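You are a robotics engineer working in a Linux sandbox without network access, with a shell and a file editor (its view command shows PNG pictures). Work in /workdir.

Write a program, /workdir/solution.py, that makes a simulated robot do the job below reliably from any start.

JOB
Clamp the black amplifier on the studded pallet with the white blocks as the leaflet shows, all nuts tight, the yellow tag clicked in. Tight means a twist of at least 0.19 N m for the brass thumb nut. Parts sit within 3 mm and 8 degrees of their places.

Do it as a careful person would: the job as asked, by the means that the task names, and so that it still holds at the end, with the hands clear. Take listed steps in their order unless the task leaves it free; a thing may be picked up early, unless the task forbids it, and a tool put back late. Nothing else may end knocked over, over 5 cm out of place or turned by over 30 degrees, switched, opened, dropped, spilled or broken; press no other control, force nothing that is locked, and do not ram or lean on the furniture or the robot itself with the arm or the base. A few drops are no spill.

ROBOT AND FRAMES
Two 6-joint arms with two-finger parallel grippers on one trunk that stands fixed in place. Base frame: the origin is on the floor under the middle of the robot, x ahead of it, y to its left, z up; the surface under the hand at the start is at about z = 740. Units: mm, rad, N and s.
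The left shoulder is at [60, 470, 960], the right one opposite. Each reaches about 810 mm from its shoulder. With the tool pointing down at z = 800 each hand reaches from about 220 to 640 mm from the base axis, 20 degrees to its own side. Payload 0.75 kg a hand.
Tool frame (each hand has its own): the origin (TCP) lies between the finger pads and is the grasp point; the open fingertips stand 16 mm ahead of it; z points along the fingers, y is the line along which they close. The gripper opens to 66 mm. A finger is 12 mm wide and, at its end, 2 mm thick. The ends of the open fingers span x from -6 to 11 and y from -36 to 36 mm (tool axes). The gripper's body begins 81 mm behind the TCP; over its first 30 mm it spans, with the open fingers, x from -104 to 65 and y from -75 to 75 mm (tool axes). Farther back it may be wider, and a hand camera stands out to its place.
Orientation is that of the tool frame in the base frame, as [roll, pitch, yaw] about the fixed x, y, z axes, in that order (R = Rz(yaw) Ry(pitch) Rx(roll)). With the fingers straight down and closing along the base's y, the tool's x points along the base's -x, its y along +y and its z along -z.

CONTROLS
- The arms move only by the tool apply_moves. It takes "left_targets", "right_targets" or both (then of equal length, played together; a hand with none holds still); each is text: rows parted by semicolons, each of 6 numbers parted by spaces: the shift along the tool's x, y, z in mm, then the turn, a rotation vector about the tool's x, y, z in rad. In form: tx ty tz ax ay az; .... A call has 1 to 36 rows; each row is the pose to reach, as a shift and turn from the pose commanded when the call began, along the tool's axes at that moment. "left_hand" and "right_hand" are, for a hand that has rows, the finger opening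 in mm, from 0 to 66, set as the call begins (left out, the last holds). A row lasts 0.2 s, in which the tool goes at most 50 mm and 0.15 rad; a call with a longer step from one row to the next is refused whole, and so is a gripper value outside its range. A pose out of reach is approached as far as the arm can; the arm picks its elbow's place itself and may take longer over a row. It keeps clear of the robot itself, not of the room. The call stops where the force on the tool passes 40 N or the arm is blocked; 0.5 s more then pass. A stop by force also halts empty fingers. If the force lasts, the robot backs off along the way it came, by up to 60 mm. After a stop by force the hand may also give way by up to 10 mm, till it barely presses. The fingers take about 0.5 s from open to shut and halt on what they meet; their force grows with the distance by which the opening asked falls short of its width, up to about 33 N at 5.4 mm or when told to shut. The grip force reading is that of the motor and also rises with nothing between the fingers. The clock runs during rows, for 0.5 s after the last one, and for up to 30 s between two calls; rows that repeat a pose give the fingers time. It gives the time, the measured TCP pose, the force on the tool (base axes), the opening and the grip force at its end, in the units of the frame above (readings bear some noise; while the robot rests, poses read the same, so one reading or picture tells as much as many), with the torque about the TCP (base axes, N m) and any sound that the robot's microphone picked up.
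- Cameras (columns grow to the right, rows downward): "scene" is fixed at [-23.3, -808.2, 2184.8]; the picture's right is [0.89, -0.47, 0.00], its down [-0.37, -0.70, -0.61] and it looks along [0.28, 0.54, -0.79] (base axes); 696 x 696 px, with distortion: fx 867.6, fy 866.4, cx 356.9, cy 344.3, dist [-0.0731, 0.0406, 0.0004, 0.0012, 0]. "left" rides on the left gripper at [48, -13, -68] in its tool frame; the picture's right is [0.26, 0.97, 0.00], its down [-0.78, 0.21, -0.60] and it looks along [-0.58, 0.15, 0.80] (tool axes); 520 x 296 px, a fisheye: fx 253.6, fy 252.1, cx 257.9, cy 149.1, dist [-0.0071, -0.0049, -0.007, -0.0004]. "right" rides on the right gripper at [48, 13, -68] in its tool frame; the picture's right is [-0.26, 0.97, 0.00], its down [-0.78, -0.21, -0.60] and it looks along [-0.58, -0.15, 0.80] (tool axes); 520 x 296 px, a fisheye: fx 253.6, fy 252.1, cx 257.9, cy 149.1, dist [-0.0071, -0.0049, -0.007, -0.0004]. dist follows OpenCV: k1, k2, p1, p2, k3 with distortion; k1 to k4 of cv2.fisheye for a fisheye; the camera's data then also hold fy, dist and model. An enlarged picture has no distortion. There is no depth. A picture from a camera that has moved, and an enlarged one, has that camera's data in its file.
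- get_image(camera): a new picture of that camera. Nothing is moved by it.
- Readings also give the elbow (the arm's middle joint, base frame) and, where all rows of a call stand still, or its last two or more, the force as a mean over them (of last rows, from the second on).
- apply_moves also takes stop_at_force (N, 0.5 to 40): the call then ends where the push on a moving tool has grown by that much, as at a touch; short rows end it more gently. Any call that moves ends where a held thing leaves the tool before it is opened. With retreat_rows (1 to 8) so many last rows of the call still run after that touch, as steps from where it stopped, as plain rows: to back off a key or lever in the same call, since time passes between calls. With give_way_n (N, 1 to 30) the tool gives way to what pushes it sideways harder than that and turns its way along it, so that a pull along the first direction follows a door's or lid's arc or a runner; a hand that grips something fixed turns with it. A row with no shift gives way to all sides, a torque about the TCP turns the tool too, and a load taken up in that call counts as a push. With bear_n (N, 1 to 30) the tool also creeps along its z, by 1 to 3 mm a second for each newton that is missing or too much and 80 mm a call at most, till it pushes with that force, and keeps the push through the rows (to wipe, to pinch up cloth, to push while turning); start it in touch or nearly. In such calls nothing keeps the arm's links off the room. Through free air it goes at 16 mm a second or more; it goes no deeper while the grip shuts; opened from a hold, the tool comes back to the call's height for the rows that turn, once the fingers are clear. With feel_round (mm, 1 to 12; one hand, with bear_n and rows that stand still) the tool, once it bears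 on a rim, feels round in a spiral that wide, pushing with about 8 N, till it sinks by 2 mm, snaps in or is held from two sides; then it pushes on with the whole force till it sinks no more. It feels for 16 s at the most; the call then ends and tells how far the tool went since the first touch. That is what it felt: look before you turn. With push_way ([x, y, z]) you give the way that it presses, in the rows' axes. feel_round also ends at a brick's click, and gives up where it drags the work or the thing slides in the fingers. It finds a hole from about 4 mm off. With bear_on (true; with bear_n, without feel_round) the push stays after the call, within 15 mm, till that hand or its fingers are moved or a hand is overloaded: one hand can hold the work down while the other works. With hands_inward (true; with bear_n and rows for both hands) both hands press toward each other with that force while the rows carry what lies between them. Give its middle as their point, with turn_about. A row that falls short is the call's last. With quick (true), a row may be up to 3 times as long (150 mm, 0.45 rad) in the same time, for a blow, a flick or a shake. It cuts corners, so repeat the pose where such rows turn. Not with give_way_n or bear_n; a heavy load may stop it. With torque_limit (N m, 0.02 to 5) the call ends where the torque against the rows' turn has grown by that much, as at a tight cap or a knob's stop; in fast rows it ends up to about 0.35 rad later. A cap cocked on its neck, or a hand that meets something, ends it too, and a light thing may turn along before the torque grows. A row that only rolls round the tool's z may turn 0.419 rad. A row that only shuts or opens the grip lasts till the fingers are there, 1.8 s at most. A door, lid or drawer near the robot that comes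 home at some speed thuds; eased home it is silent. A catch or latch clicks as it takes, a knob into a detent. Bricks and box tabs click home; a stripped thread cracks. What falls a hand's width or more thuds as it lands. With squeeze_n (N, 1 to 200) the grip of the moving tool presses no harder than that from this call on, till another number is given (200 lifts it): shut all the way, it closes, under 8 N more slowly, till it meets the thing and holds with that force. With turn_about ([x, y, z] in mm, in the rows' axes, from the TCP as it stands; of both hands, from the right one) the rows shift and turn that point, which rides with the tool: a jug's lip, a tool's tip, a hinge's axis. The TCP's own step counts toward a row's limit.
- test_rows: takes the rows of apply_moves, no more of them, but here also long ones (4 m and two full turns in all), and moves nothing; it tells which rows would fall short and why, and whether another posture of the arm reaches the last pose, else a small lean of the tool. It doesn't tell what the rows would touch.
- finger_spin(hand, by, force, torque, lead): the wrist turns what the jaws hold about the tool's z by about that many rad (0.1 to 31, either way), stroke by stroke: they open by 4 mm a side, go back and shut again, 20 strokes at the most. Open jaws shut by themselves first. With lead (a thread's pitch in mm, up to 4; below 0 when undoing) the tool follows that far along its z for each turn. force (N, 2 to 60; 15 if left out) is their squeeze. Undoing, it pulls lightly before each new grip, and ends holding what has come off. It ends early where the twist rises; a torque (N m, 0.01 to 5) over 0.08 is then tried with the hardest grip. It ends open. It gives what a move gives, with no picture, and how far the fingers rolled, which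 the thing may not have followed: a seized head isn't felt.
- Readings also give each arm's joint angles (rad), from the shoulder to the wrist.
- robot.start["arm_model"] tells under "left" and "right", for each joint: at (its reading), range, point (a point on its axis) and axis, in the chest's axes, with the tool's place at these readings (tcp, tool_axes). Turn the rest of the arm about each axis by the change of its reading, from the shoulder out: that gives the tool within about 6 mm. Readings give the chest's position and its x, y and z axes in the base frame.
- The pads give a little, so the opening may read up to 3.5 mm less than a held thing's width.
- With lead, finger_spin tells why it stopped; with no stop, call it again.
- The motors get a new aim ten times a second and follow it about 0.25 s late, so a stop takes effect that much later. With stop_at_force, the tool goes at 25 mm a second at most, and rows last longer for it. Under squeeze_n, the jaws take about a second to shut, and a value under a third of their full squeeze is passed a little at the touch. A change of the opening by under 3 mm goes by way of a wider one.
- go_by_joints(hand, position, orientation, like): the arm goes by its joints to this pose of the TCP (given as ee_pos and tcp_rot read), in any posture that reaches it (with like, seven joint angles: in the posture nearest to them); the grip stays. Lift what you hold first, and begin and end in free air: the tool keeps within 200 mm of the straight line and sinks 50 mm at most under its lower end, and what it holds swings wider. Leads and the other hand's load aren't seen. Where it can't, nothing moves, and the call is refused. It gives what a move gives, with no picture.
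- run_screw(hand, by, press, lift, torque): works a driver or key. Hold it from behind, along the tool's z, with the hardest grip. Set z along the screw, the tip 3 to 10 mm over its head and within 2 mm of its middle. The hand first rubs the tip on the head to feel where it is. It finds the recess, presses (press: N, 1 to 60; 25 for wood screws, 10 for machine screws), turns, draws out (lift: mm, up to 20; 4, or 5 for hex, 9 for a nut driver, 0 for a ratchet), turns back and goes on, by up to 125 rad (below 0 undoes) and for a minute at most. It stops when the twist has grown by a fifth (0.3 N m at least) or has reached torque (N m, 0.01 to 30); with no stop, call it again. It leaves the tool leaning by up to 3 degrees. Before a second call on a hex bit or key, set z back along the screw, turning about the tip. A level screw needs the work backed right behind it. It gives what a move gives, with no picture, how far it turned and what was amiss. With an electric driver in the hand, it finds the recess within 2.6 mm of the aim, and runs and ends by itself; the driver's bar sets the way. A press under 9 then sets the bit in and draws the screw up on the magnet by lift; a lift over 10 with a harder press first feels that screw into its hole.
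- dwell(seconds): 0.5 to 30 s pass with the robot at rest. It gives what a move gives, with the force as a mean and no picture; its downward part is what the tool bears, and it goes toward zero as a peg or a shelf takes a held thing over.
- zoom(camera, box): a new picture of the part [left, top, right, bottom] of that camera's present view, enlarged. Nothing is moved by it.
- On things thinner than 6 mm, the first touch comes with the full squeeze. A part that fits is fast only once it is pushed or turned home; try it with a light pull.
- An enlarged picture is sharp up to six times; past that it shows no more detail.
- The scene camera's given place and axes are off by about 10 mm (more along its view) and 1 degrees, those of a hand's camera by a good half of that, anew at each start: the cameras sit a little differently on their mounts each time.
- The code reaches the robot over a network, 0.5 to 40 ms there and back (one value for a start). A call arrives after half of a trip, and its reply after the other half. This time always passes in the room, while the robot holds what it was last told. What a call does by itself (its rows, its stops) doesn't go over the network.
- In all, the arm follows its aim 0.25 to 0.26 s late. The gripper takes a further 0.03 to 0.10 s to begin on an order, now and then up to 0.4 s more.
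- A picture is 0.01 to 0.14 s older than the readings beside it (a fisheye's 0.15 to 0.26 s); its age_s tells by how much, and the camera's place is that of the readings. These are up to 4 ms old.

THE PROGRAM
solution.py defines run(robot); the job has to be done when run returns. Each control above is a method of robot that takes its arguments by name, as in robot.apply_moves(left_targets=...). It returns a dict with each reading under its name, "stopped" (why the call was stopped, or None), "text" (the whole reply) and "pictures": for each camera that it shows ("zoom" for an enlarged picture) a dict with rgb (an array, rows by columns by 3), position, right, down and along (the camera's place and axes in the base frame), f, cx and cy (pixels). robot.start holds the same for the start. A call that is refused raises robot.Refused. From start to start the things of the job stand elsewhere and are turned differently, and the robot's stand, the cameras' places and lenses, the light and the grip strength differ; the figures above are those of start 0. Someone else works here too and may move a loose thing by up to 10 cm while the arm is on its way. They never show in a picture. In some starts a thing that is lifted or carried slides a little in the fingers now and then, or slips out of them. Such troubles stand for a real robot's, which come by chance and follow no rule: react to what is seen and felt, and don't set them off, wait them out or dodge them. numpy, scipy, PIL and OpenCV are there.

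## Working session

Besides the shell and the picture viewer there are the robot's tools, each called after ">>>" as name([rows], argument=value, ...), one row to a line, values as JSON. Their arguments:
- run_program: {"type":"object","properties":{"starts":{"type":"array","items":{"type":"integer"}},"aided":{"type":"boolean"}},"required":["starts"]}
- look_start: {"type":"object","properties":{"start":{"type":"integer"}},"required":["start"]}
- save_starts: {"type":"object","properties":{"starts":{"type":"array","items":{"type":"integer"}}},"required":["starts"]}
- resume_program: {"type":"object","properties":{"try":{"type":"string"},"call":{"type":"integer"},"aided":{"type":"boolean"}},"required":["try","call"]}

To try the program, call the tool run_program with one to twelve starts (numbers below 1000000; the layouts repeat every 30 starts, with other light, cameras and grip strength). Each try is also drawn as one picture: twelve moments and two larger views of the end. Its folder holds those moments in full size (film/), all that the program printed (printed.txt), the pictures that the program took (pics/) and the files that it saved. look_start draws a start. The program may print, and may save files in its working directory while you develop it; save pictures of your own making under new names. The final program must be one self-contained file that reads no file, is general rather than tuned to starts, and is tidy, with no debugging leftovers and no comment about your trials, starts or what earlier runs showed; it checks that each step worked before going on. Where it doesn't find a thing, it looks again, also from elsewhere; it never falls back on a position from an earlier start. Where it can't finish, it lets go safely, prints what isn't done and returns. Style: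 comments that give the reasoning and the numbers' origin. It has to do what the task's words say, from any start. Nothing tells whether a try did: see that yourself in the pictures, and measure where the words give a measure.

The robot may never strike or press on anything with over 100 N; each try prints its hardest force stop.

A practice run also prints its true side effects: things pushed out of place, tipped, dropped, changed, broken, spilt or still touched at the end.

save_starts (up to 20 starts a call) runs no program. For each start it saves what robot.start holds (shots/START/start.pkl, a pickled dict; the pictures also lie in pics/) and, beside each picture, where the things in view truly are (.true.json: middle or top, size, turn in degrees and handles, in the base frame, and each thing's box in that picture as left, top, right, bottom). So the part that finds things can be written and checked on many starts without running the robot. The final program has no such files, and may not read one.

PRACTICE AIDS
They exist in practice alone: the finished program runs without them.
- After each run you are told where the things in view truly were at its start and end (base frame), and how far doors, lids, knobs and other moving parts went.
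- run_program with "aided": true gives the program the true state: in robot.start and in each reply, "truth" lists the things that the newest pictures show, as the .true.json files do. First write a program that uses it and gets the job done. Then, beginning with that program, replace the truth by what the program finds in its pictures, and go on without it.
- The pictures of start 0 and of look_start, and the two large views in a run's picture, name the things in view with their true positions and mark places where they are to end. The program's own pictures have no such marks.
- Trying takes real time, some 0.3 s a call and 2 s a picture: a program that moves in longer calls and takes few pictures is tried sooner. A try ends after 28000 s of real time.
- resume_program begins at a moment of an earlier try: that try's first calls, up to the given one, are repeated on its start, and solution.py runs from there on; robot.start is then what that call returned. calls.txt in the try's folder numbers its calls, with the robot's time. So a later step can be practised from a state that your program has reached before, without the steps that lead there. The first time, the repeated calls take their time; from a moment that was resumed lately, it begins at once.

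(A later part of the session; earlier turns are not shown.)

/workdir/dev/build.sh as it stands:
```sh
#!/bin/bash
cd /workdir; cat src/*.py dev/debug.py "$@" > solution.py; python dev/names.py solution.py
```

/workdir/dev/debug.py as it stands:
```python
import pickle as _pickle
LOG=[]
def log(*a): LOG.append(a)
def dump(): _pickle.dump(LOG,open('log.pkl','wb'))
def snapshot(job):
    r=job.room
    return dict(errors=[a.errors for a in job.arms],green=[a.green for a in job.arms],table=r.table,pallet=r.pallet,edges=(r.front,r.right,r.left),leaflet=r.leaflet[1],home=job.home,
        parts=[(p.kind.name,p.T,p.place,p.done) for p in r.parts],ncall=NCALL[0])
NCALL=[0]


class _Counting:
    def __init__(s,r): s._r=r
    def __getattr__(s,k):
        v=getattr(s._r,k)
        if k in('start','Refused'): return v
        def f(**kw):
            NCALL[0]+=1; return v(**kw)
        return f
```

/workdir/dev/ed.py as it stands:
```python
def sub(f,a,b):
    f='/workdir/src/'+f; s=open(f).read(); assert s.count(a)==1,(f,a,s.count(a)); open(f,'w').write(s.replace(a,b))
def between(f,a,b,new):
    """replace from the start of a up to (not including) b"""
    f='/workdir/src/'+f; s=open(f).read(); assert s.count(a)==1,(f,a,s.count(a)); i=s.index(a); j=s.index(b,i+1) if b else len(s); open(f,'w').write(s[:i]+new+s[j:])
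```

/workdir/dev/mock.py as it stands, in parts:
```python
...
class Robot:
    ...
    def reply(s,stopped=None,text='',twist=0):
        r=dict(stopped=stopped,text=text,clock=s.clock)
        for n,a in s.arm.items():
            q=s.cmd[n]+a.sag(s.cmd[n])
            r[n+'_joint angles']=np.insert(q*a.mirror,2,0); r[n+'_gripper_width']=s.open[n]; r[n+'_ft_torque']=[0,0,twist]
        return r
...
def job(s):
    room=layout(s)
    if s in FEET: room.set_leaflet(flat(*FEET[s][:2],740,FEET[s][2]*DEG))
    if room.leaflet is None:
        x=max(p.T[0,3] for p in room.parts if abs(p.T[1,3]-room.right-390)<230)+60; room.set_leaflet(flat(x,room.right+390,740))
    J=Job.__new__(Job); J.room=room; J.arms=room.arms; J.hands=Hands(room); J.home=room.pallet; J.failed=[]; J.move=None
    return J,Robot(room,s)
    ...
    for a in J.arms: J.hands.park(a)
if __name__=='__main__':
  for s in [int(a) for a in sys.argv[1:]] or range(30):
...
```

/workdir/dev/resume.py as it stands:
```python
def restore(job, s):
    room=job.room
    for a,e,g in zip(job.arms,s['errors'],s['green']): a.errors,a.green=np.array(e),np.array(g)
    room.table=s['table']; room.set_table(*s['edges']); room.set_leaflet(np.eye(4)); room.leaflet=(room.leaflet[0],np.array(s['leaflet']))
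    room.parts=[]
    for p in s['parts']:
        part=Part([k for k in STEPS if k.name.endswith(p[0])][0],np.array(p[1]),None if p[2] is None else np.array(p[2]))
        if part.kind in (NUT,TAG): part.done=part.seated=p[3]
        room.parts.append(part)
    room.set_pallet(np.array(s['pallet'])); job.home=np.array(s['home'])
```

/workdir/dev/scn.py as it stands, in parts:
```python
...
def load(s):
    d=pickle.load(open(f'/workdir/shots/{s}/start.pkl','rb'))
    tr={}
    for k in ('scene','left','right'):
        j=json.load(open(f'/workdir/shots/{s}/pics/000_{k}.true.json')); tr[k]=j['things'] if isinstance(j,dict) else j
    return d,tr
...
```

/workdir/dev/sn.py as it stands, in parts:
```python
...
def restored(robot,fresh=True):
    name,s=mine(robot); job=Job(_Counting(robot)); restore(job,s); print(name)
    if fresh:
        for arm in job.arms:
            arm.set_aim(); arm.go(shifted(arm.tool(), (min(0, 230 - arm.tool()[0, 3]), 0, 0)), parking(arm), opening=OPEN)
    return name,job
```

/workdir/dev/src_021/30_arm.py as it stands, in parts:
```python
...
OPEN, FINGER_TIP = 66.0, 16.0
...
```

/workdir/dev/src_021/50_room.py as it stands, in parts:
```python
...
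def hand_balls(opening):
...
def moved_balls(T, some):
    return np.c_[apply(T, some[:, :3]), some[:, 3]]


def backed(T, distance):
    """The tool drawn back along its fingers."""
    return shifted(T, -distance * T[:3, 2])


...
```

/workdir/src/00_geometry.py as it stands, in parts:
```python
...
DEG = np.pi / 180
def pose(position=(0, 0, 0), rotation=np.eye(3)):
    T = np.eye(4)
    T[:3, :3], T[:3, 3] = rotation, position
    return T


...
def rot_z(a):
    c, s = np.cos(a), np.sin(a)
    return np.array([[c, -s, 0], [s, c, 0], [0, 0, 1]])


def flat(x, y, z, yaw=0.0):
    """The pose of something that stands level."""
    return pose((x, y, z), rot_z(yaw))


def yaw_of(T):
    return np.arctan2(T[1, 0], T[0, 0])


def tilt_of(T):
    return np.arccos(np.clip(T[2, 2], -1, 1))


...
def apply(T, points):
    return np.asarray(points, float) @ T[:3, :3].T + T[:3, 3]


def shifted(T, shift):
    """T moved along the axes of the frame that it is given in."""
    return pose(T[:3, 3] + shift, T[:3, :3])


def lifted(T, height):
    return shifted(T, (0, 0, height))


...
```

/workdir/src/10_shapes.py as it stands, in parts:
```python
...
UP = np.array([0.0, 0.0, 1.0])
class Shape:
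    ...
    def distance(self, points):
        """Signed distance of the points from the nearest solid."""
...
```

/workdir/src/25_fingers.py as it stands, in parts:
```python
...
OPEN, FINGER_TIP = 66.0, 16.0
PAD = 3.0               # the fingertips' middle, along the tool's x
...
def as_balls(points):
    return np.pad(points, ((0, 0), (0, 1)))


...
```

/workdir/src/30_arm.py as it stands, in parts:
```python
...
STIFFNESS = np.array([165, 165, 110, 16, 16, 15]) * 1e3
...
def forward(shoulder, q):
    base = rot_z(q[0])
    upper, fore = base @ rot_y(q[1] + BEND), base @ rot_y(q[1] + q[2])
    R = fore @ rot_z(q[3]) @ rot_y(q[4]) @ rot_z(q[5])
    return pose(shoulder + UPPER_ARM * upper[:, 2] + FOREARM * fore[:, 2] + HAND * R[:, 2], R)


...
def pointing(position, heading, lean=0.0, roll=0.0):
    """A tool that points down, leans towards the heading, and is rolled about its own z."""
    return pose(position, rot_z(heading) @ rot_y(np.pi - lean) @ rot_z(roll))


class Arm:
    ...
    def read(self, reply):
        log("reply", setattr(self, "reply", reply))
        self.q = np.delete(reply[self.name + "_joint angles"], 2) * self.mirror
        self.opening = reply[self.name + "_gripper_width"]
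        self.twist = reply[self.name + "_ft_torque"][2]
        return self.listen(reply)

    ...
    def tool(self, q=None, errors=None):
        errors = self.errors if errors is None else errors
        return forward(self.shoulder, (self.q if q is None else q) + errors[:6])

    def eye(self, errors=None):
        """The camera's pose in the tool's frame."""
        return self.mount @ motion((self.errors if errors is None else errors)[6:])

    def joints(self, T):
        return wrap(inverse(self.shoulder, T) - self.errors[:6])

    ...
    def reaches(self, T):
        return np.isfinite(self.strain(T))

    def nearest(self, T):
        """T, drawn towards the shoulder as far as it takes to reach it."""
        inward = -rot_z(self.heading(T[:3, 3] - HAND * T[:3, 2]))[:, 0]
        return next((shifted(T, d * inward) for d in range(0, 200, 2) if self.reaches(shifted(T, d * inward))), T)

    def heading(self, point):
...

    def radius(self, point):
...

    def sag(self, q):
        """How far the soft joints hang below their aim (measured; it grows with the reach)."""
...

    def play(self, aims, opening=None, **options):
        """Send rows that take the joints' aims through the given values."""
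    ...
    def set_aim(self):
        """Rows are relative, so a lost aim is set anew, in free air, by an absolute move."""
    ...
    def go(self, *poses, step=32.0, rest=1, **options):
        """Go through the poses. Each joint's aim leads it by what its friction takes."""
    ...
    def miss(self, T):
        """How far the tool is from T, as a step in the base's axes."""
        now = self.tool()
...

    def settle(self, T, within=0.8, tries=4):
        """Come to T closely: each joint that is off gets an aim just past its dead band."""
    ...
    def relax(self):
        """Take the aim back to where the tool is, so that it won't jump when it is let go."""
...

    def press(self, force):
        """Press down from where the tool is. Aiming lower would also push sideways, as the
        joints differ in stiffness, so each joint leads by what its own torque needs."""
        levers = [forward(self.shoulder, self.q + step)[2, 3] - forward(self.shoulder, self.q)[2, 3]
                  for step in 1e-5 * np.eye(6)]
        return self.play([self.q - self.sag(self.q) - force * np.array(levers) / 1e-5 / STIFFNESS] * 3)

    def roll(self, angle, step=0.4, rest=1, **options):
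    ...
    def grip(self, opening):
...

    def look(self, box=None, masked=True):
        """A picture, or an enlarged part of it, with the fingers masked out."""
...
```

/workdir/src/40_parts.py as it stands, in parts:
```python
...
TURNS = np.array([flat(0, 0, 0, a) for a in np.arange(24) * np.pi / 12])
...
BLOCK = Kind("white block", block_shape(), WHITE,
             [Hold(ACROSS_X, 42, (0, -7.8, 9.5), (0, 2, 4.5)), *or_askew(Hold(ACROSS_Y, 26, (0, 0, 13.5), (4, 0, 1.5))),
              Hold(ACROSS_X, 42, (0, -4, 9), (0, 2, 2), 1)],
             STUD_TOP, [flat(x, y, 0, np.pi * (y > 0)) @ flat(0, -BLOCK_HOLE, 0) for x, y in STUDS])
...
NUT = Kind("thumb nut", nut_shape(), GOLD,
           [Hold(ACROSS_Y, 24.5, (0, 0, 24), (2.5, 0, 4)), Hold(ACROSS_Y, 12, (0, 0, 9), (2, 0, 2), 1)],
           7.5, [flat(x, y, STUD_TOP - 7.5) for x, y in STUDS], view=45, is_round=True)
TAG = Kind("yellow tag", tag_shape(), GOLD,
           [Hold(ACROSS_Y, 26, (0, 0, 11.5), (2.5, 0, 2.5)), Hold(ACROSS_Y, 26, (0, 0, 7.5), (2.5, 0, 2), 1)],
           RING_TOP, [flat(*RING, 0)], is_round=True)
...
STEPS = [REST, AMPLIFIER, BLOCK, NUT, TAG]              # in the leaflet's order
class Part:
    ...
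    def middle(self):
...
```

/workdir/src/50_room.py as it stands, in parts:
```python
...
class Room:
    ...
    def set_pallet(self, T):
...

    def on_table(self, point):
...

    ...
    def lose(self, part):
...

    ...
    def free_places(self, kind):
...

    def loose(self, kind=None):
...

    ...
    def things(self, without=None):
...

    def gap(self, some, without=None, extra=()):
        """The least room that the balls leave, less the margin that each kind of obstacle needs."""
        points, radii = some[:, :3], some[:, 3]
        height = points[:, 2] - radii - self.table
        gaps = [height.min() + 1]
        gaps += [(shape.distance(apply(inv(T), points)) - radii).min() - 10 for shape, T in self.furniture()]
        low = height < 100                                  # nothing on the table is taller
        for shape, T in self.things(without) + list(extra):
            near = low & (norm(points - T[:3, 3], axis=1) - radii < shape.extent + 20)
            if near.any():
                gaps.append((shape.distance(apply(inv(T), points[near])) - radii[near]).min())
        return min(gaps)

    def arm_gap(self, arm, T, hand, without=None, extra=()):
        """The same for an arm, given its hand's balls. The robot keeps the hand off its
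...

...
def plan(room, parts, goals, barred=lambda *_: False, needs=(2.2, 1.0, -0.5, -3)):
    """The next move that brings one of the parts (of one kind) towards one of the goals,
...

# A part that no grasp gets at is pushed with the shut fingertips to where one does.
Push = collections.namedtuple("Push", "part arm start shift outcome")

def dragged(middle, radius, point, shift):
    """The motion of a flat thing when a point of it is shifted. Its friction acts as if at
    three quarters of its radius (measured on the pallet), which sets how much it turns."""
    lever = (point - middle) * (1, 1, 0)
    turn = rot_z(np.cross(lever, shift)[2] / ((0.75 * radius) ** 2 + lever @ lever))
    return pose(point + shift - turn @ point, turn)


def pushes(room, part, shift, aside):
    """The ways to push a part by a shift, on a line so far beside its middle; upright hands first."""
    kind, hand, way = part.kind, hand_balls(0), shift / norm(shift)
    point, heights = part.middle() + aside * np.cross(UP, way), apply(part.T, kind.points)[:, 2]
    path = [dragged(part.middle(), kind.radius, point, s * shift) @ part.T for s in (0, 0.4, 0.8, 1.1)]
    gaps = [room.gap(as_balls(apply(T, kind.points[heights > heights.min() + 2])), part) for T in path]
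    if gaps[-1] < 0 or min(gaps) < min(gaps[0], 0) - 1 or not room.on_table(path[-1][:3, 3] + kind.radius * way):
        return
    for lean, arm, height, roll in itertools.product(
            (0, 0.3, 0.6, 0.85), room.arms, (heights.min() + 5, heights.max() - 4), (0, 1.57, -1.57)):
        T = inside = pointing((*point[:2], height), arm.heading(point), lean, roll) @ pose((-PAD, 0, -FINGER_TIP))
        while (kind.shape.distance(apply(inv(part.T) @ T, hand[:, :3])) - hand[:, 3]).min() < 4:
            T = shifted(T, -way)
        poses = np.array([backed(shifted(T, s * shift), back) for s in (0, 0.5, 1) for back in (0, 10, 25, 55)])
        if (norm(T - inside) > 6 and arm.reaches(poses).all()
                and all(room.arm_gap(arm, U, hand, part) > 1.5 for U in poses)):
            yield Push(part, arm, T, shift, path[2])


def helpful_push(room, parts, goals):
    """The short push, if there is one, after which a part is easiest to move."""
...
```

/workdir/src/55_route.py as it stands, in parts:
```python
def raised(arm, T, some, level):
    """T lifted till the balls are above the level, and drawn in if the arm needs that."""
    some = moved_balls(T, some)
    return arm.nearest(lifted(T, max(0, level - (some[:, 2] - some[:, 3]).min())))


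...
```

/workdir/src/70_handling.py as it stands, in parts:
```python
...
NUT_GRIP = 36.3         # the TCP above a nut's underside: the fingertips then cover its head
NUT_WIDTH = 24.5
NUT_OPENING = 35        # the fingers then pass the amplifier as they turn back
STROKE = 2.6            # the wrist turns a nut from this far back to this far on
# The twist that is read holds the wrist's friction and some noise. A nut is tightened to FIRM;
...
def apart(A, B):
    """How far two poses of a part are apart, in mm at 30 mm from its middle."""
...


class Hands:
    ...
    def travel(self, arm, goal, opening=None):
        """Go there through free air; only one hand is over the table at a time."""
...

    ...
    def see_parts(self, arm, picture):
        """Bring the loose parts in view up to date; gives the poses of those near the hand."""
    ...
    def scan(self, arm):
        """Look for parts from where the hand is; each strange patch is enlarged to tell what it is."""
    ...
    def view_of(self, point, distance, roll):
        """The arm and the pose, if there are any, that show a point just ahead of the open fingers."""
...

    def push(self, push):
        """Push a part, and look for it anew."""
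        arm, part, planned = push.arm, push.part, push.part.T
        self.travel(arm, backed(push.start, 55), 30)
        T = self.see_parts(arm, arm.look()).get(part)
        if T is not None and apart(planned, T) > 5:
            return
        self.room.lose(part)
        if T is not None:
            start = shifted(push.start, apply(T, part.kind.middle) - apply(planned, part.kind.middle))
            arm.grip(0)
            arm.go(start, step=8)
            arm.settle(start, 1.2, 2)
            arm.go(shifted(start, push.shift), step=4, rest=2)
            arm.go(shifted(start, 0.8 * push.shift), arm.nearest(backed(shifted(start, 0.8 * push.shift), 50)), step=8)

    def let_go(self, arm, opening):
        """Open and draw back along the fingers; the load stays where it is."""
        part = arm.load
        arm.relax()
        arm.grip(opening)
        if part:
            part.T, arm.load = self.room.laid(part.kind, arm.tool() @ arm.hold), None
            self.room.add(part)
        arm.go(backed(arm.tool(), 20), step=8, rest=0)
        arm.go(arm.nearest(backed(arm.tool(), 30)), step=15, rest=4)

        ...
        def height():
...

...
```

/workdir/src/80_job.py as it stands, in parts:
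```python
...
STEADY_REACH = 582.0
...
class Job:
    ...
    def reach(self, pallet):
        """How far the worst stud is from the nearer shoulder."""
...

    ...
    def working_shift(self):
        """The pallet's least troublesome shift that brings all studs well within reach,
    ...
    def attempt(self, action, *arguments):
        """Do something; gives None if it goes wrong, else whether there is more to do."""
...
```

```bash
cd /workdir; python - <<'E'
import json,glob
for f in sorted(glob.glob('shots/5/pics/*scene*.true.json')+glob.glob('shots/5/*scene*.true.json')):
    for t in json.load(open(f)) if isinstance(json.load(open(f)),list) else json.load(open(f)).values():
        print(t)
E
grep -n "def map_furniture" -A62 src/60_finding.py
```

```text
0.0
[{'name': 'studded pallet', 'centre': [432.0, 91.0, 762.0], 'size': [294.0, 274.0, 44.0], 'yaw': -88.0, 'tilt': 0, 'foot_top_z': [740.0, 784.0], 'box': [240, 321, 430, 423]}, {'name': 'blue rest', 'centre': [669.0, 397.0, 749.0], 'size': [32.0, 72.0, 19.0], 'yaw': 45.0, 'tilt': 0, 'foot_top_z': [740.0, 759.0], 'box': [136, 364, 158, 394]}, {'name': 'blue rest', 'centre': [305.0, 304.0, 749.0], 'size': [32.0, 72.0, 19.0], 'yaw': -17.0, 'tilt': 0, 'foot_top_z': [740.0, 759.0], 'box': [286, 430, 327, 461]}, {'name': 'black amplifier', 'centre': [497.0, 404.0, 754.0], 'size': [150.0, 84.0, 28.0], 'yaw': -153.0, 'tilt': 0, 'foot_top_z': [740.0, 768.0], 'box': [155, 399, 241, 448]}, {'name': 'white clamp block', 'centre': [584.0, -137.0, 749.0], 'size': [42.0, 26.0, 18.0], 'yaw': -94.0, 'tilt': 0, 'foot_top_z': [740.0, 758.0], 'box': [354, 272, 369, 286]}, {'name': 'white clamp block', 'centre': [524.0, -125.0, 749.0], 'size': [42.0, 26.0, 18.0], 'yaw': 86.0, 'tilt': 0, 'foot_top_z': [740.0, 758.0], 'box': [364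, 286, 385, 299]}, {'name': 'white clamp block', 'centre': [291.0, -108.0, 749.0], 'size': [42.0, 26.0, 18.0], 'yaw': 110.0, 'tilt': 0, 'foot_top_z': [740.0, 758.0], 'box': [443, 333, 461, 354]}, {'name': 'white clamp block', 'centre': [465.0, -118.0, 749.0], 'size': [42.0, 26.0, 18.0], 'yaw': 145.0, 'tilt': 0, 'foot_top_z': [740.0, 758.0], 'box': [385, 297, 401, 317]}, {'name': 'brass thumb nut', 'centre': [407.0, -243.0, 754.0], 'size': [25.0, 25.0, 29.0], 'yaw': 148.0, 'tilt': 0, 'foot_top_z': [740.0, 769.0], 'box': [443, 283, 454, 298]}, {'name': 'brass thumb nut', 'centre': [463.0, -201.0, 754.0], 'size': [25.0, 25.0, 29.0], 'yaw': 16.0, 'tilt': 0, 'foot_top_z': [740.0, 769.0], 'box': [411, 281, 423, 296]}, {'name': 'brass thumb nut', 'centre': [626.0, 147.0, 754.0], 'size': [25.0, 25.0, 29.0], 'yaw': 72.0, 'tilt': 0, 'foot_top_z': [740.0, 769.0], 'box': [247, 320, 259, 336]}, {'name': 'brass thumb nut', 'centre': [558.0, -210.0, 754.0], 'size': [25.0, 25.0, 29.0], 'yaw': -139.0, 'tilt': 0, 'foot_top_z': [740.0, 769.0], 'box': [383, 263, 394, 277]}, {'name': 'yellow code tag', 'centre': [557.0, 288.0, 748.0], 'size': [26.0, 26.0, 16.0], 'yaw': 167.0, 'tilt': 0, 'foot_top_z': [740.0, 756.0], 'box': [218, 371, 231, 385]}]
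68:def map_furniture(room, pictures):
69-    """The table's edges and the leaflet's foot, from where the pictures show green."""
70-    maps = np.array([from_above(picture, colours(picture), room.table) for picture in pictures])
71-    green = (maps == GREEN).sum(0) > 0.4 * (maps > 0).sum(0)
72-    _, labels, sizes, _ = cv2.connectedComponentsWithStats(green.astype(np.uint8))
73-    table = labels == 1 + sizes[1:, cv2.CC_STAT_AREA].argmax()
74-    x, y = GRID[table.sum(1) > 50, 0, 0], GRID[0, table.sum(0) > 50, 1]
75-    room.set_table(x.min(), y.min(), y.max())
76-    image = ((maps == WHITE).any(0) & ~green) - 1.0 * green
77-    image[PALLET.distance(apply(inv(room.pallet), np.dstack([GRID, np.full(CELLS, room.table + 5)]))) < 10] = -1
78-    allowed = (abs(GRID[..., 0] - 700) < 150) & (abs(GRID[..., 1]) < 300)
79-    _, x, y, yaw = best_matches(image, (0, 40, -212, 212), (-30, 40, -250, 250), np.arange(-20, 21) * DEG, allowed)[0]
80-    room.set_leaflet(flat(x, y, room.table, yaw))
81-
82-
83-def silhouette(picture, points, T):
84-    """The convex outline in the picture of points that are given in the frame T."""
85-    seen = apply(inv(picture.pose) @ T, points)
86-    seen[:, 2] = np.maximum(seen[:, 2], 5)
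87-    return cv2.convexHull(picture.project(seen).astype(np.float32))
88-
89-
90-def painted(picture, outline, margin=0):
91-    mask = cv2.fillConvexPoly(np.zeros_like(picture.open), np.rint(outline).astype(np.int32), 1)
92-    return cv2.dilate(mask, np.ones((2 * margin + 1,) * 2, np.uint8)) > 0
93-
94-
95-def middle_of(outline):
96-    m = cv2.moments(outline)
97-    return np.array([m["m10"], m["m01"]]) / max(m["m00"], 1e-6)
98-
99-
100-def at_height(picture, pixels, height):
101-    rays = picture.rays(pixels) @ picture.pose[:3, :3].T
102-    return picture.pose[:3, 3] + rays * ((height - picture.pose[2, 3]) / np.minimum(rays[..., 2:], -0.05))
103-
104-
105-def colour_mask(room, picture, classes, kind, margin):
106-    """Where the picture has the kind's colour and no known thing is the reason."""
107-    def cover(points, T):
108-        return painted(picture, silhouette(picture, points, T), margin)
109-
110-    mask = classes == kind.colour
111-    if kind in (BLOCK, AMPLIFIER):
112-        pallet = cover(PALLET.samples[:, :3], room.pallet)
113-        plate, mask = mask & pallet, mask & ~pallet
114-        if kind is BLOCK and kind in room.missing() and plate.sum() > 300:
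115-            # A block has 6 % more blue for its red than the pallet, in the shade too.
116-            r, _, b = (cv2.GaussianBlur(picture.rgb.astype(np.float32), (0, 0), 1) + 4).transpose(2, 0, 1)
117-            mask |= (pallet & np.isin(classes, (WHITE, GREY)) & (b / r > 1.04 * np.median((b / r)[plate]))
118-                     & ~cover(1.3 * TAG.points * (1, 1, 0.3), room.pallet @ TAG.places[0]))        # not the ring
119-    for part in room.parts:
120-        # Most things have some black and white on them, and the amplifier a brown patch.
121-        if part.kind is AMPLIFIER and part.place is not None and kind in room.missing():
122-            mask &= ~cover(LABEL, part.T)
123-        elif kind.colour in (WHITE, BLACK, part.kind.colour) or part.kind is AMPLIFIER:
124-            mask &= ~cover(part.kind.points, part.T)
125-    return cv2.morphologyEx(mask.astype(np.uint8), cv2.MORPH_OPEN, np.ones((margin // 3 + 1,) * 2, np.uint8))
126-
127-
128-Patch = collections.namedtuple("Patch", "kind outline place is_whole")
129-
130-
```

```bash
cd /workdir/dev; cat lib.py | head -20; cat > far.py <<'E'
# parts moved by someone to far places: is there a plan?
from mock import *
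def case(rng,kinds=(.2,.1,.3,.3,.1)):
    while True:
        s=int(rng.integers(30)); J,R=job(s); room=J.room
        kind=STEPS[rng.choice(5,p=kinds)]; k=int(rng.integers(len(room.loose(kind)))); p=room.loose(kind)[k]
        for _ in range(100):
            a=rng.uniform(0,2*np.pi); T=shifted(p.T,rng.uniform(50,100)*np.array([np.cos(a),np.sin(a),0]))@flat(0,0,0,rng.uniform(-.45,.45))
            pts=apply(lifted(T,1.5),kind.points); hi=np.pad(pts*(1,1,0)+(room.table+9)*UP,((0,0),(0,1)))
            lf=room.leaflet[0].distance(apply(inv(room.leaflet[1]),pts*(1,1,0)+room.table*UP)).min()
            others=min(sh.distance(apply(inv(U),hi[:,:3])).min() for sh,U in room.things(p)+[room.shelf])
            if all(room.front<c[0]<1000 and room.right<c[1]<room.left for c in pts[::5]) and lf>10 and others>10: 
                return s,STEPS.index(kind),k,T,min(a.radius(T[:3,3]) for a in room.arms),lf
def stage(s,ki,k,T):
    J,R=job(s); room=J.room; kind=STEPS[ki]; p=room.loose(kind)[k]; p.T=T
    if J.reach(room.pallet)>STEADY_REACH: room.set_pallet(shifted(room.pallet,J.working_shift()))
    for kk in STEPS[:ki+1]:
        for q,place in zip([q for q in room.loose(kk) if q is not p],kk.places): q.place=place; q.done=True
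    room.set_pallet(room.pallet)
    return J,R,p
if __name__=='__main__':
    rng=np.random.default_rng(1); C=[case(rng) for _ in range(1500)]
    pickle.dump(C,open('far.pkl','wb'))
    r=np.array([c[4] for c in C]); print(np.histogram(r,[0,600,640,660,680,700,720,740,760,900]))
E
time timeout 550 python far.py
```

```text
import os,glob,pickle,json,sys,time
os.environ['OMP_NUM_THREADS']='1'; os.environ['OPENBLAS_NUM_THREADS']='1'
from debug import log
for _f in sorted(glob.glob('/workdir/src/*.py')): exec(compile(open(_f).read(),_f,'exec'))
np.set_printoptions(suppress=True,linewidth=200,precision=2)
def draw(pic,items,scale=2):
    im=cv2.resize(pic.rgb[:,:,::-1],None,fx=scale,fy=scale,interpolation=cv2.INTER_CUBIC)
    for it in items:
        shape,T=it[:2]; scr=it[2] if len(it)>2 else ()
        px,n,_,ch,sg=edge_pixels(pic,shape,T,scr)
        for p,c,s in zip(px,ch,sg): cv2.circle(im,tuple(np.int32(((p+.5)*scale-.5)*16)),16,[(0,0,255),(255,0,255)][c] if s else (0,200,0),-1,cv2.LINE_AA,4)
    return im
def grid(ims,n,f='/workdir/dev/a.png'):
    h=max(i.shape[0] for i in ims); w=max(i.shape[1] for i in ims)
    ims=[np.pad(i,((0,h-i.shape[0]),(0,w-i.shape[1]),(0,0))) for i in ims]
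    while len(ims)%n: ims.append(np.zeros_like(ims[0]))
    cv2.imwrite(f,np.vstack([np.hstack(ims[i:i+n]) for i in range(0,len(ims),n)]))
def last(k=-1): return sorted(glob.glob('/workdir/runs/*'))[k]
def scatter(x,y,c=None,xl=None,yl=None,title='',size=(400,300),dy=5):
    x,y=np.asarray(x,float),np.asarray(y,float); W,H=size; im=np.full((H,W,3),255,np.uint8)
(array([1174,  121,   58,   56,   37,   23,   17,    7,    7]), array([  0, 600, 640, 660, 680, 700, 720, 740, 760, 900]))
real	0m18.391s
user	0m16.809s
sys	0m1.103s
```

```bash
cd /workdir/dev; cat > far2.py <<'E'
from far import *
C=pickle.load(open('far.pkl','rb')); C=[(i,c) for i,c in enumerate(C) if 670<c[4]<750]
if len(sys.argv)>3: C=[(i,c) for i,c in C if str(i) in sys.argv[3:]]
for i,c in C[int(sys.argv[1])::int(sys.argv[2])]:
    J,R,p=stage(*c[:4]); room=J.room; goals=[room.pallet@x for x in room.free_places(p.kind)]; t0=time.time()
    m=plan(room,[p],goals); r='' 
    if m: r=f'need {m.need} cost {m.cost:.1f} lean {180-tilt_of(p.T@m.grasp)/DEG:.0f} {"askew" if m.slant else ""}'
    else: r='PUSH' if helpful_push(room,[p],goals) else 'FAIL'
    print(i,c[0],p.kind.name,c[3][:2,3].round(),round(yaw_of(c[3])/DEG),'r',round(c[4]),'leaf',round(c[5]),r,f'{time.time()-t0:.0f}s',flush=True)
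E
(timeout 560 python far2.py 0 2 > /tmp/f0.txt & timeout 560 python far2.py 1 2 > /tmp/f1.txt; wait); cat /tmp/f0.txt /tmp/f1.txt | wc -l;  cat /tmp/f0.txt /tmp/f1.txt | grep -v "need 2.2"
```

```text
110
31 13 yellow tag [715. 161.] 15 r 724 leaf 37 FAIL 23s
69 14 black amplifier [716. 216.] -148 r 704 leaf 121 FAIL 35s
273 19 blue rest [618. -29.] 34 r 711 leaf 14 need 1.0 cost 3.3 lean 38  1s
365 22 yellow tag [736. 190.] 119 r 732 leaf 32 FAIL 17s
389 6 blue rest [737. 396.] -111 r 681 leaf 108 need 1.0 cost 2.5 lean 30  1s
432 14 black amplifier [718. 110.] -159 r 750 leaf 35 FAIL 46s
487 19 blue rest [601.  65.] 23 r 676 leaf 24 need 1.0 cost 2.6 lean 30  2s
552 25 thumb nut [ 767. -307.] -1 r 726 leaf 35 need -3 cost 3.6 lean 45  3s
648 19 thumb nut [ 730. -273.] -40 r 699 leaf 13 FAIL 23s
727 23 white block [ 741. -298.] 133 r 702 leaf 13 PUSH 19s
740 14 black amplifier [705. 106.] -159 r 741 leaf 35 FAIL 46s
960 10 blue rest [610.  86.] 140 r 671 leaf 51 PUSH 50s
1064 11 white block [ 747. -198.] -107 r 739 leaf 42 FAIL 39s
1247 9 thumb nut [ 725. -207.] -23 r 715 leaf 24 need -0.5 cost 5.2 lean 52  4s
1302 2 thumb nut [ 725. -237.] -140 r 705 leaf 15 FAIL 21s
1388 11 white block [ 759. -231.] -123 r 739 leaf 75 FAIL 32s
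1403 16 white block [ 709. -222.] 46 r 695 leaf 91 FAIL 41s
1418 23 white block [ 752. -406.] -96 r 695 leaf 124 FAIL 30s
40 12 blue rest [579. -11.] -159 r 693 leaf 36 need 1.0 cost 3.9 lean 45  2s
142 11 thumb nut [662. -34.] -11 r 743 leaf 49 FAIL 30s
286 11 thumb nut [ 740. -162.] -20 r 747 leaf 18 FAIL 21s
367 22 yellow tag [749. 204.] 156 r 739 leaf 44 FAIL 20s
418 10 blue rest [610.  84.] 151 r 672 leaf 54 PUSH 51s
729 23 white block [ 759. -301.] -121 r 719 leaf 16 FAIL 23s
807 6 blue rest [782. 422.] -88 r 724 leaf 145 need 1.0 cost 3.7 lean 45  1s
860 16 white block [ 697. -218.] 58 r 685 leaf 88 FAIL 47s
1002 23 blue rest [670. 162.] -180 r 683 leaf 18 need 1.0 cost 6.4 lean 38 askew 1s
1233 15 yellow tag [644.   0.] 84 r 750 leaf 13 FAIL 19s
1373 11 white block [ 744. -205.] -95 r 734 leaf 51 FAIL 41s
1407 12 blue rest [554.   2.] -175 r 681 leaf 64 need 1.0 cost 3.9 lean 45  2s
```

```bash
cd /workdir/dev; sed -n 60,90p ../src/25_fingers.py; cat ed.py; cat > exp_push.py <<'E'
def run(robot):
    try: experiment(robot)
    finally: dump()
def experiment(robot):
    name,job=restored(robot,False); room,hands=job.room,job.hands
    room.parts=[p for p in room.parts if not (p.kind is BLOCK and p.place is None)]
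    room.set_pallet(flat(414,91,0,-90*DEG))
    for a in job.arms: a.set_aim()
    for way in (-90,90,-120,150,None):
        log("step",job.arms[0].reply["clock"],job.arms[1].reply["clock"],snapshot(job))
        for roll in (0,2.4):
            for arm,T in hands.view_of((650,-80,room.table),170,roll):
                if not room.loose(BLOCK): hands.travel(arm,T,OPEN); hands.scan(arm)
        parts=[p for p in room.loose(BLOCK) if p.T[0,3]>550]
        print([(p.T[:3,3].round().tolist(),round(yaw_of(p.T)/DEG)) for p in parts])
        if way is None or not parts: break
        push=next(pushes(room,parts[0],28*rot_z(way*DEG)[:,0],0),None)
        if push is None: print(way,'none'); continue
        print(push.shift.round(),push.start.round(2),push.outcome[:3,3].round())
        log("push",push.start,push.shift,parts[0].T)
        job.attempt(hands.push,push)
E
./build.sh dev/resume.py dev/sn.py dev/exp_push.py
```

```text
                   + [(x, y, z, 18) for x, z in np.linspace((-45, -103), (-105, -135), 5) for y in (12, -12)]
                   + [(48, y, -68, 14) for y in (13, -13)] + [(0, 0, z, 40) for z in (-150, -175, -200)])


@functools.lru_cache
def hand_balls(opening):
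    fingers = []
    for back in (0, 3, 6, 10, 14, 19, 24, 30, 37, 45, 54, 64):
        x0, x1, y0, y1 = Fingers(opening).section(back)
        fingers += [(x, s * y, FINGER_TIP - back, 0.06 * back) for x in np.linspace(x0, x1, 3 + back // 12)
                    for y in np.linspace(y0, y1 + (6 if back > 40 else 0), 2 + back // 25) for s in (1, -1)]
    return np.vstack([fingers, GRIPPER])


def as_balls(points):
    return np.pad(points, ((0, 0), (0, 1)))


def moved_balls(T, some):
    return np.c_[apply(T, some[:, :3]), some[:, 3]]


def backed(T, distance):
    """The tool drawn back along its fingers."""
    return shifted(T, -distance * T[:3, 2])


def sub(f,a,b):
    f='/workdir/src/'+f; s=open(f).read(); assert s.count(a)==1,(f,a,s.count(a)); open(f,'w').write(s.replace(a,b))
def between(f,a,b,new):
    """replace from the start of a up to (not including) b"""
    f='/workdir/src/'+f; s=open(f).read(); assert s.count(a)==1,(f,a,s.count(a)); i=s.index(a); j=s.index(b,i+1) if b else len(s); open(f,'w').write(s[:i]+new+s[j:])
```

>>> resume_program(try="031_start215", call=345, aided=true)

```text
start 215: the program ran to its end; ended at 815 s after 16 calls; force stops 0; side effects: none; picture: runs/035_start215/film.png
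truly, at the start (base frame, mm): studded pallet middle [432.0, 91.0, 762.0], turned -88.0 degrees; blue rest middle [669.0, 397.0, 749.0], turned 45.0 degrees; blue rest middle [305.0, 304.0, 749.0], turned -17.0 degrees; black amplifier middle [497.0, 405.0, 754.0], turned -152.0 degrees; white clamp block middle [584.0, -137.0, 749.0], turned -94.0 degrees; white clamp block middle [524.0, -125.0, 749.0], turned 86.0 degrees; white clamp block middle [291.0, -108.0, 749.0], turned 110.0 degrees; white clamp block middle [465.0, -118.0, 749.0], turned 145.0 degrees; brass thumb nut middle [407.0, -243.0, 754.0], turned 148.0 degrees; brass thumb nut middle [463.0, -201.0, 754.0], turned 16.0 degrees; brass thumb nut middle [626.0, 147.0, 754.0], turned 72.0 degrees; brass thumb nut middle [558.0, -210.0, 754.0], turned -139.0 degrees; yellow code tag middle [557.0, 288.0, 748.0], turned 167.0 degrees
truly, at the end (base frame, mm): studded pallet middle [414.0, 91.0, 762.0], turned -90.0 degrees; blue rest middle [414.0, 30.0, 761.0], turned -90.0 degrees; blue rest middle [423.0, 189.0, 761.0], turned 75.0 degrees; black amplifier middle [414.0, 100.0, 775.0], turned -90.0 degrees; white clamp block middle [642.0, -56.0, 749.0], turned -82.0 degrees; white clamp block middle [319.0, -69.0, 749.0], turned 29.0 degrees; white clamp block middle [323.0, 40.0, 765.0], turned -32.0 degrees; white clamp block middle [370.0, 140.0, 761.0], turned -91.0 degrees; brass thumb nut middle [407.0, -243.0, 754.0], turned 148.0 degrees; brass thumb nut middle [463.0, -201.0, 754.0], turned 16.0 degrees; brass thumb nut middle [626.0, 147.0, 754.0], turned 72.0 degrees; brass thumb nut middle [558.0, -210.0, 754.0], turned -139.0 degrees; yellow code tag middle [557.0, 288.0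, 748.0], turned 167.0 degrees; leaflet middle [783.0, 54.0, 873.0], turned -94.0 degrees; box of nitrile gloves middle [671.0, -470.0, 1064.0], turned -90.0 degrees
032_start215
[([646.0, -84.0, 740.0], -96)]
-90 none
[([646.0, -84.0, 740.0], -96)]
[ 0. 28.  0.] [[-6.9000e-01 -5.5000e-01  4.7000e-01  6.4072e+02]
 [-4.5000e-01  8.4000e-01  3.1000e-01 -1.1987e+02]
 [-5.6000e-01  0.0000e+00 -8.3000e-01  7.5982e+02]
 [ 0.0000e+00  0.0000e+00  0.0000e+00  1.0000e+00]] [646. -62. 740.]
[([642.0, -61.0, 740.0], -82)]
-120 none
[([642.0, -61.0, 740.0], -82)]
150 none
[([642.0, -61.0, 740.0], -82)]
```

```bash
cd /workdir/dev; cp -r ../src src_031; cat > /tmp/e.py <<'E'
from ed import *
sub('30_arm.py','''    def press(self, force):
        """Press down from where the tool is. Aiming lower would also push sideways, as the
        joints differ in stiffness, so each joint leads by what its own torque needs."""
        levers = [forward(self.shoulder, self.q + step)[2, 3] - forward(self.shoulder, self.q)[2, 3]
                  for step in 1e-5 * np.eye(6)]
        return self.play([self.q - self.sag(self.q) - force * np.array(levers) / 1e-5 / STIFFNESS] * 3)
''','''    def press(self, force, shift=0 * UP):
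        """Press down from where the tool is, and on along a shift. Aiming lower would also push
        sideways, as the joints differ in stiffness, so each joint leads by what its own torque needs."""
        levers = [forward(self.shoulder, self.q + step)[2, 3] - forward(self.shoulder, self.q)[2, 3]
                  for step in 1e-5 * np.eye(6)]
        path = [self.q] * 2 + self.line(self.q, self.joints(shifted(self.tool(), shift)), 4)
        return self.play([q - self.sag(q) - force * np.array(levers) / 1e-5 / STIFFNESS for q in path])
''')
between('50_room.py','# A part that no grasp gets at is pushed','def dragged(','''# A part that no grasp gets at is drawn into the open with the shut fingertips on its top.
Tug = collections.namedtuple("Tug", "part arm start shift")


''')
between('50_room.py','def pushes(','def raised(','''def flat_spots(part):
    """Points of a part's top that lie some mm from any step or edge, the most central first."""
    line, heights = np.arange(-part.kind.radius, part.kind.radius, 3), np.arange(-30, 30, 0.5)
    cells = part.middle() + np.stack(np.meshgrid(line, line, heights, indexing="ij"), -1)
    is_inside = part.kind.shape.distance(apply(inv(part.T), cells)) < 0
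    tops = np.where(is_inside, cells[..., 2], 0).max(-1)
    is_flat = (tops > 0) & (cv2.morphologyEx(tops, cv2.MORPH_GRADIENT, np.ones((3, 3))) < 2.1)
    spots = np.c_[cells[is_flat][:, 0, :2], tops[is_flat]]
    return spots[np.argsort(norm((spots - part.middle())[:, :2], axis=1))]


def touches(room, part):
    """The arms and poses that set the shut fingertips on a part, the likeliest to move it first."""
    hand, spots = hand_balls(0), flat_spots(part)
    for spot in spots[::1 + len(spots) // 40]:
        for lean, arm, roll in itertools.product((0, 0.3, 0.6, 0.75, 0.87, 0.97), room.arms, (0, 2.8, -2.8)):
            T = pointing(spot, arm.heading(spot), lean, roll)
            T = T @ pose((np.clip(40 * T[2, 0], -4, 4) - PAD, 0, -FINGER_TIP))      # their lower edge
            if (arm.reaches(T) and arm.reaches(lifted(T, 8)) and room.arm_gap(arm, lifted(T, 4), hand) > 1.5
                    and room.arm_gap(arm, arm.nearest(backed(T, 55)), hand_balls(30)) > 1.5):
                yield arm, T


def helpful_tug(room, part):
    """The way, if there is one, to draw a part to where it has most room and is nearest to an arm."""
    points = apply(part.T, part.kind.points)
    some = as_balls(points[points[:, 2] > points[:, 2].min() + 2])

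    def gap(shift):
        return room.gap(moved_balls(pose(shift), some), part, floor=False)

    def merit(shift):
        return min(gap(shift), 40) - max(560, min(arm.radius(part.middle() + shift) for arm in room.arms))

    shifts = [shift for length in (25, 50) for shift in length * TURNS[:, :3, 0]
              if merit(shift) > merit(0 * UP) + 5 and room.on_table(part.middle() + shift * (1 + 40 / length))
              and min(gap(s * shift) for s in (0.2, 0.4, 0.6, 0.8, 1)) > min(gap(0 * UP), 3) - 1]
    shifts.sort(key=merit, reverse=True)
    for arm, T in itertools.islice(touches(room, part), 30):
        for shift in shifts:
            if all(arm.reaches(U) and room.arm_gap(arm, U, hand_balls(0), part) > 1.5
                   for U in (shifted(T, 0.5 * shift), shifted(T, shift))):
                return Tug(part, arm, T, shift)
    return None


''')
sub('50_room.py','def gap(self, some, without=None, extra=()):','def gap(self, some, without=None, extra=(), floor=True):')
sub('50_room.py','gaps = [height.min() + 1]','gaps = [height.min() + 1] * floor')
between('70_handling.py','    def push(self, push):','    def let_go(','''    def tug(self, tug):
        """Draw a part along: the fingertips' friction on it is greater than its own on the table."""
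        arm, part, planned = tug.arm, tug.part, tug.part.T
        self.travel(arm, arm.nearest(backed(tug.start, 55)), 30)
        T = self.see_parts(arm, arm.look()).get(part)
        if T is not None and apart(planned, T) < 8:
            start = shifted(tug.start, apply(T, part.kind.middle) - apply(planned, part.kind.middle))
            arm.grip(0)
            arm.go(lifted(start, 6), step=8)
            arm.settle(lifted(start, 6), 1.2, 2)
            arm.go(start, step=2)
            log("note", "tug", arm.miss(start).round(1))
            arm.press(TUG_FORCE, tug.shift * (1 + 8 / norm(tug.shift)))
            log("note", "tugged", arm.miss(shifted(start, tug.shift)).round(1))
            arm.relax()
            arm.go(lifted(arm.tool(), 10), arm.nearest(backed(lifted(arm.tool(), 10), 45)), step=8)
        self.room.lose(part)

''')
sub('70_handling.py','NUT_WIDTH = 24.5\n','NUT_WIDTH = 24.5\nTUG_FORCE = 5\n')
E
PYTHONPATH=. python /tmp/e.py; grep -n "def distance" -A16 ../src/10_shapes.py; grep -n "^def apply" -A4 ../src/00_geometry.py;  grep -n "^def pose" -A8 ../src/00_geometry.py
cat > exp_push.py <<'E'
def run(robot):
    try: experiment(robot)
    finally: dump()
def experiment(robot):
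    name,job=restored(robot,False); room,hands=job.room,job.hands
    room.parts=[p for p in room.parts if not (p.kind is BLOCK and p.place is None)]
    room.set_pallet(flat(414,91,0,-90*DEG))
    for a in job.arms: a.set_aim()
    def find(kind,at):
        near=lambda:[p for p in room.loose(kind) if norm(p.T[:2,3]-at)<60]
        for roll in (0,2.4):
            for arm,T in hands.view_of((*at,room.table),170,roll):
                if not near(): hands.travel(arm,T,OPEN); hands.scan(arm)
        print('  at',[(p.T[:3,3].round().tolist(),round(yaw_of(p.T)/DEG),round(tilt_of(p.T)/DEG)) for p in near()])
        return near()[0] if near() else None
    for kind,at in ((BLOCK,(640,-80)),(NUT,(626,147)),(TAG,(557,288)),(NUT,(558,-210))):
        log("step",job.arms[0].reply["clock"],job.arms[1].reply["clock"],snapshot(job))
        p=find(kind,at)
        if p is None: continue
        tug=helpful_tug(room,p)
        if tug is None:
            arm,T=next(touches(room,p)); tug=Tug(p,arm,T,-40*rot_z(arm.heading(T[:3,3]))[:,0])
        print(kind.name,tug.shift.round(),tug.start[:3,3].round(),180-tilt_of(tug.start)/DEG)
        job.attempt(hands.tug,tug)
        find(kind,p.T[:2,3]+0.6*tug.shift[:2])
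E
./build.sh dev/resume.py dev/sn.py dev/exp_push.py
```

```text
65:    def distance(self, points):
66-        """Signed distance of the points from the nearest solid."""
67-        points = np.asarray(points, float)
68-        best = np.full(points.shape[:-1], 1e6)
69-        for low, high in self.boxes:
70-            d = np.maximum(low - points, points - high)
71-            best = np.minimum(best, norm(np.maximum(d, 0), axis=-1) + np.minimum(d.max(-1), 0))
72-        for x, y, r, low, high in self.cylinders:
73-            a = np.hypot(points[..., 0] - x, points[..., 1] - y) - r
74-            b = np.maximum(low - points[..., 2], points[..., 2] - high)
75-            best = np.minimum(best, np.hypot(np.maximum(a, 0), np.maximum(b, 0))
76-                              + np.minimum(np.maximum(a, b), 0))
77-        return best
78-
79-    def hides(self, points, eye, grow=-0.15):
80-        """Which of the points lie behind a solid (grown by so much) as seen from eye."""
81-        ray = eye - points
62:def apply(T, points):
63-    return np.asarray(points, float) @ T[:3, :3].T + T[:3, 3]
64-
65-
66-def shifted(T, shift):
19:def pose(position=(0, 0, 0), rotation=np.eye(3)):
20-    T = np.eye(4)
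21-    T[:3, :3], T[:3, 3] = rotation, position
22-    return T
23-
24-
25-def rot_y(a):
26-    c, s = np.cos(a), np.sin(a)
27-    return np.array([[c, 0, s], [0, 1, 0], [-s, 0, c]])
UNDEFINED Push pushes
UNDEFINED helpful_tug experiment
UNDEFINED touches experimentTraceback (most recent call last):
  File "/tmp/e.py", line 21, in <module>
    between('50_room.py','def pushes(','def raised(','''def flat_spots(part):
    ~~~~~~~^^^^^^^^^^^^^^^^^^^^^^^^^^^^^^^^^^^^^^^^^^^^^^^^^^^^^^^^^^^^^^^^^^
        """Points of a part's top that lie some mm from any step or edge, the most central first."""
        ^^^^^^^^^^^^^^^^^^^^^^^^^^^^^^^^^^^^^^^^^^^^^^^^^^^^^^^^^^^^^^^^^^^^^^^^^^^^^^^^^^^^^^^^^^^^
    ...<43 lines>...
    
    
    ''')
    ^^^^
  File "/workdir/dev/ed.py", line 5, in between
    f='/workdir/src/'+f; s=open(f).read(); assert s.count(a)==1,(f,a,s.count(a)); i=s.index(a); j=s.index(b,i+1) if b else len(s); open(f,'w').write(s[:i]+new+s[j:])
                                                                                                  ~~~~~~~^^^^^^^
ValueError: substring not found
```

```bash
cd /workdir/dev; cp src_031/*.py ../src/; sed -i "s/between('50_room.py','def pushes(','def raised(',/between('50_room.py','def pushes(',None,/" /tmp/e.py; python - <<'E'
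s=open('/tmp/e.py').read()
s=s.replace("""                return Tug(part, arm, T, shift)
    return None


''')""","""                return Tug(part, arm, T, shift)
    return None


''')""")
open('/tmp/e.py','w').write(s)
E
PYTHONPATH=. python /tmp/e.py;  ./build.sh dev/resume.py dev/sn.py dev/exp_push.py; cat > /tmp/d.py <<'E'
from far import *
C=pickle.load(open('far.pkl','rb'))
for i in (31,69,365,432,648,727,740,960,1064,1302,1388,1403,1418,142,286,367,418,729,860,1233,1373):
    c=C[i]; J,R,p=stage(*c[:4]); room=J.room; goals=[room.pallet@x for x in room.free_places(p.kind)]; t0=time.time(); out=[]
    for k in range(5):
        t=helpful_tug(room,p)
        if not t: out.append('none'); break
        out.append(f'{t.shift[:2].round()} lean {180-tilt_of(t.start)/DEG:.0f}')
        p.T=dragged(p.middle(),p.kind.radius,apply(t.start,(PAD,0,FINGER_TIP)),t.shift)@p.T
        if plan(room,[p],goals): out.append('OK'); break
    print(i,c[0],p.kind.name,c[3][:2,3].round(),'r',round(c[4]),'leaf',round(c[5]),out,f'{time.time()-t0:.0f}s',flush=True)
E
PYTHONPATH=.:$PYTHONPATH timeout 500 python /tmp/d.py
```

```text
UNDEFINED helpful_push carry
31 13 yellow tag [715. 161.] r 724 leaf 37 ['none'] 1s
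69 14 black amplifier [716. 216.] r 704 leaf 121 ['[-48.  13.] lean 34', '[-48.  13.] lean 17', 'OK'] 1s
365 22 yellow tag [736. 190.] r 732 leaf 32 ['[-18.  18.] lean 43', 'OK'] 3s
432 14 black amplifier [718. 110.] r 750 leaf 35 ['[13. 48.] lean 50', '[-18. -18.] lean 50', '[13. 48.] lean 50', '[-43.  25.] lean 43', 'OK'] 2s
648 19 thumb nut [ 730. -273.] r 699 leaf 13 ['[-35. -35.] lean 34', 'OK'] 0s
727 23 white block [ 741. -298.] r 702 leaf 13 ['[-35. -35.] lean 34', 'OK'] 1s
740 14 black amplifier [705. 106.] r 741 leaf 35 ['[-43.  25.] lean 43', '[-43.  25.] lean 34', 'OK'] 1s
960 10 blue rest [610.  86.] r 671 leaf 51 ['[-13.  48.] lean 34', '[-13.  48.] lean 17', 'OK'] 5s
1064 11 white block [ 747. -198.] r 739 leaf 42 ['[ 13. -48.] lean 50', '[-43.  25.] lean 43', 'OK'] 3s
1302 2 thumb nut [ 725. -237.] r 705 leaf 15 ['none'] 1s
1388 11 white block [ 759. -231.] r 739 leaf 75 ['[-24.  -6.] lean 43', '[-43.  25.] lean 43', 'OK'] 3s
1403 16 white block [ 709. -222.] r 695 leaf 91 ['none'] 1s
1418 23 white block [ 752. -406.] r 695 leaf 124 ['none'] 2s
142 11 thumb nut [662. -34.] r 743 leaf 49 ['[  6. -24.] lean 50', 'OK'] 1s
286 11 thumb nut [ 740. -162.] r 747 leaf 18 ['[ 13. -48.] lean 50', '[ -0. -25.] lean 50', 'OK'] 2s
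367 22 yellow tag [749. 204.] r 739 leaf 44 ['none'] 1s
418 10 blue rest [610.  84.] r 672 leaf 54 ['[-13.  48.] lean 34', 'OK'] 1s
729 23 white block [ 759. -301.] r 719 leaf 16 ['[-35. -35.] lean 43', '[-50.   0.] lean 34', 'OK'] 5s
860 16 white block [ 697. -218.] r 685 leaf 88 ['none'] 1s
1233 15 yellow tag [644.   0.] r 750 leaf 13 ['[-35.  35.] lean 50', 'OK'] 3s
1373 11 white block [ 744. -205.] r 734 leaf 51 ['[-13. -48.] lean 43', 'OK'] 1s
```

```bash
cd /workdir/dev; cat > /tmp/e.py <<'E'
from ed import *
between('80_job.py','            push = helpful_push','            for part in parts:\n                self.room.lose','''            tug = next(filter(None, (helpful_tug(self.room, part) for part in parts)), None)
            if tug:
                self.hands.tug(tug)
''')
E
PYTHONPATH=. python /tmp/e.py;  ./build.sh dev/resume.py dev/sn.py dev/exp_push.py
```

```text
(no output)
```

>>> resume_program(try="031_start215", call=345, aided=true)

```text
start 215: the program crashed; ended at 886 s after 48 calls; force stops 0; side effects: none; picture: runs/036_start215/film.png
truly, at the start (base frame, mm): studded pallet middle [432.0, 91.0, 762.0], turned -88.0 degrees; blue rest middle [669.0, 397.0, 749.0], turned 45.0 degrees; blue rest middle [305.0, 304.0, 749.0], turned -17.0 degrees; black amplifier middle [497.0, 405.0, 754.0], turned -152.0 degrees; white clamp block middle [584.0, -137.0, 749.0], turned -94.0 degrees; white clamp block middle [524.0, -125.0, 749.0], turned 86.0 degrees; white clamp block middle [291.0, -108.0, 749.0], turned 110.0 degrees; white clamp block middle [465.0, -118.0, 749.0], turned 145.0 degrees; brass thumb nut middle [407.0, -243.0, 754.0], turned 148.0 degrees; brass thumb nut middle [463.0, -201.0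, 754.0], turned 16.0 degrees; brass thumb nut middle [626.0, 147.0, 754.0], turned 72.0 degrees; brass thumb nut middle [558.0, -210.0, 754.0], turned -139.0 degrees; yellow code tag middle [557.0, 288.0, 748.0], turned 167.0 degrees
truly, at the end (base frame, mm): studded pallet middle [414.0, 91.0, 762.0], turned -90.0 degrees; blue rest middle [414.0, 30.0, 761.0], turned -90.0 degrees; blue rest middle [423.0, 189.0, 761.0], turned 75.0 degrees; black amplifier middle [414.0, 100.0, 775.0], turned -90.0 degrees; white clamp block middle [598.0, -107.0, 749.0], turned -95.0 degrees; white clamp block middle [319.0, -69.0, 749.0], turned 29.0 degrees; white clamp block middle [323.0, 40.0, 765.0], turned -32.0 degrees; white clamp block middle [370.0, 140.0, 761.0], turned -91.0 degrees; brass thumb nut middle [407.0, -243.0, 754.0], turned 148.0 degrees; brass thumb nut middle [463.0, -201.0, 754.0], turned 16.0 degrees; brass thumb nut middle [621.0, 157.0, 750.0], turned 19.0 degrees; brass thumb nut middle [558.0, -210.0, 754.0], turned -139.0 degrees; yellow code tag middle [514.0, 304.0, 748.0], turned 167.0 degrees; leaflet middle [783.0, 54.0, 873.0], turned -94.0 degrees; box of nitrile gloves middle [671.0, -470.0, 1064.0], turned -90.0 degrees
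032_start215
  at [([646.0, -84.0, 740.0], -96, 0)]
white block [-43. -25.   0.] [644. -84. 774.] 34.377467707849405
  at [([598.0, -112.0, 740.0], -96, 0)]
  at [([630.0, 141.0, 740.0], 0, 0)]
thumb nut [-25.  43.   0.] [626. 143. 784.] 17.188733853924703
  at [([623.0, 138.0, 746.0], -87, 73)]
  at [([560.0, 283.0, 740.0], 0, 0)]
yellow tag [-37.  14.  -0.] [562. 281. 772.] 0.0
  at [([518.0, 299.0, 740.0], 0, 0)]
  at [([556.0, -215.0, 740.0], 0, 0)]
Traceback (most recent call last):
  File "solution.py", line 2358, in run
    try: experiment(robot)
         ~~~~~~~~~~^^^^^^^
  File "solution.py", line 2378, in experiment
    arm,T=next(touches(room,p)); tug=Tug(p,arm,T,-40*rot_z(arm.heading(T[:3,3]))[:,0])
          ~~~~^^^^^^^^^^^^^^^^^
StopIteration
```

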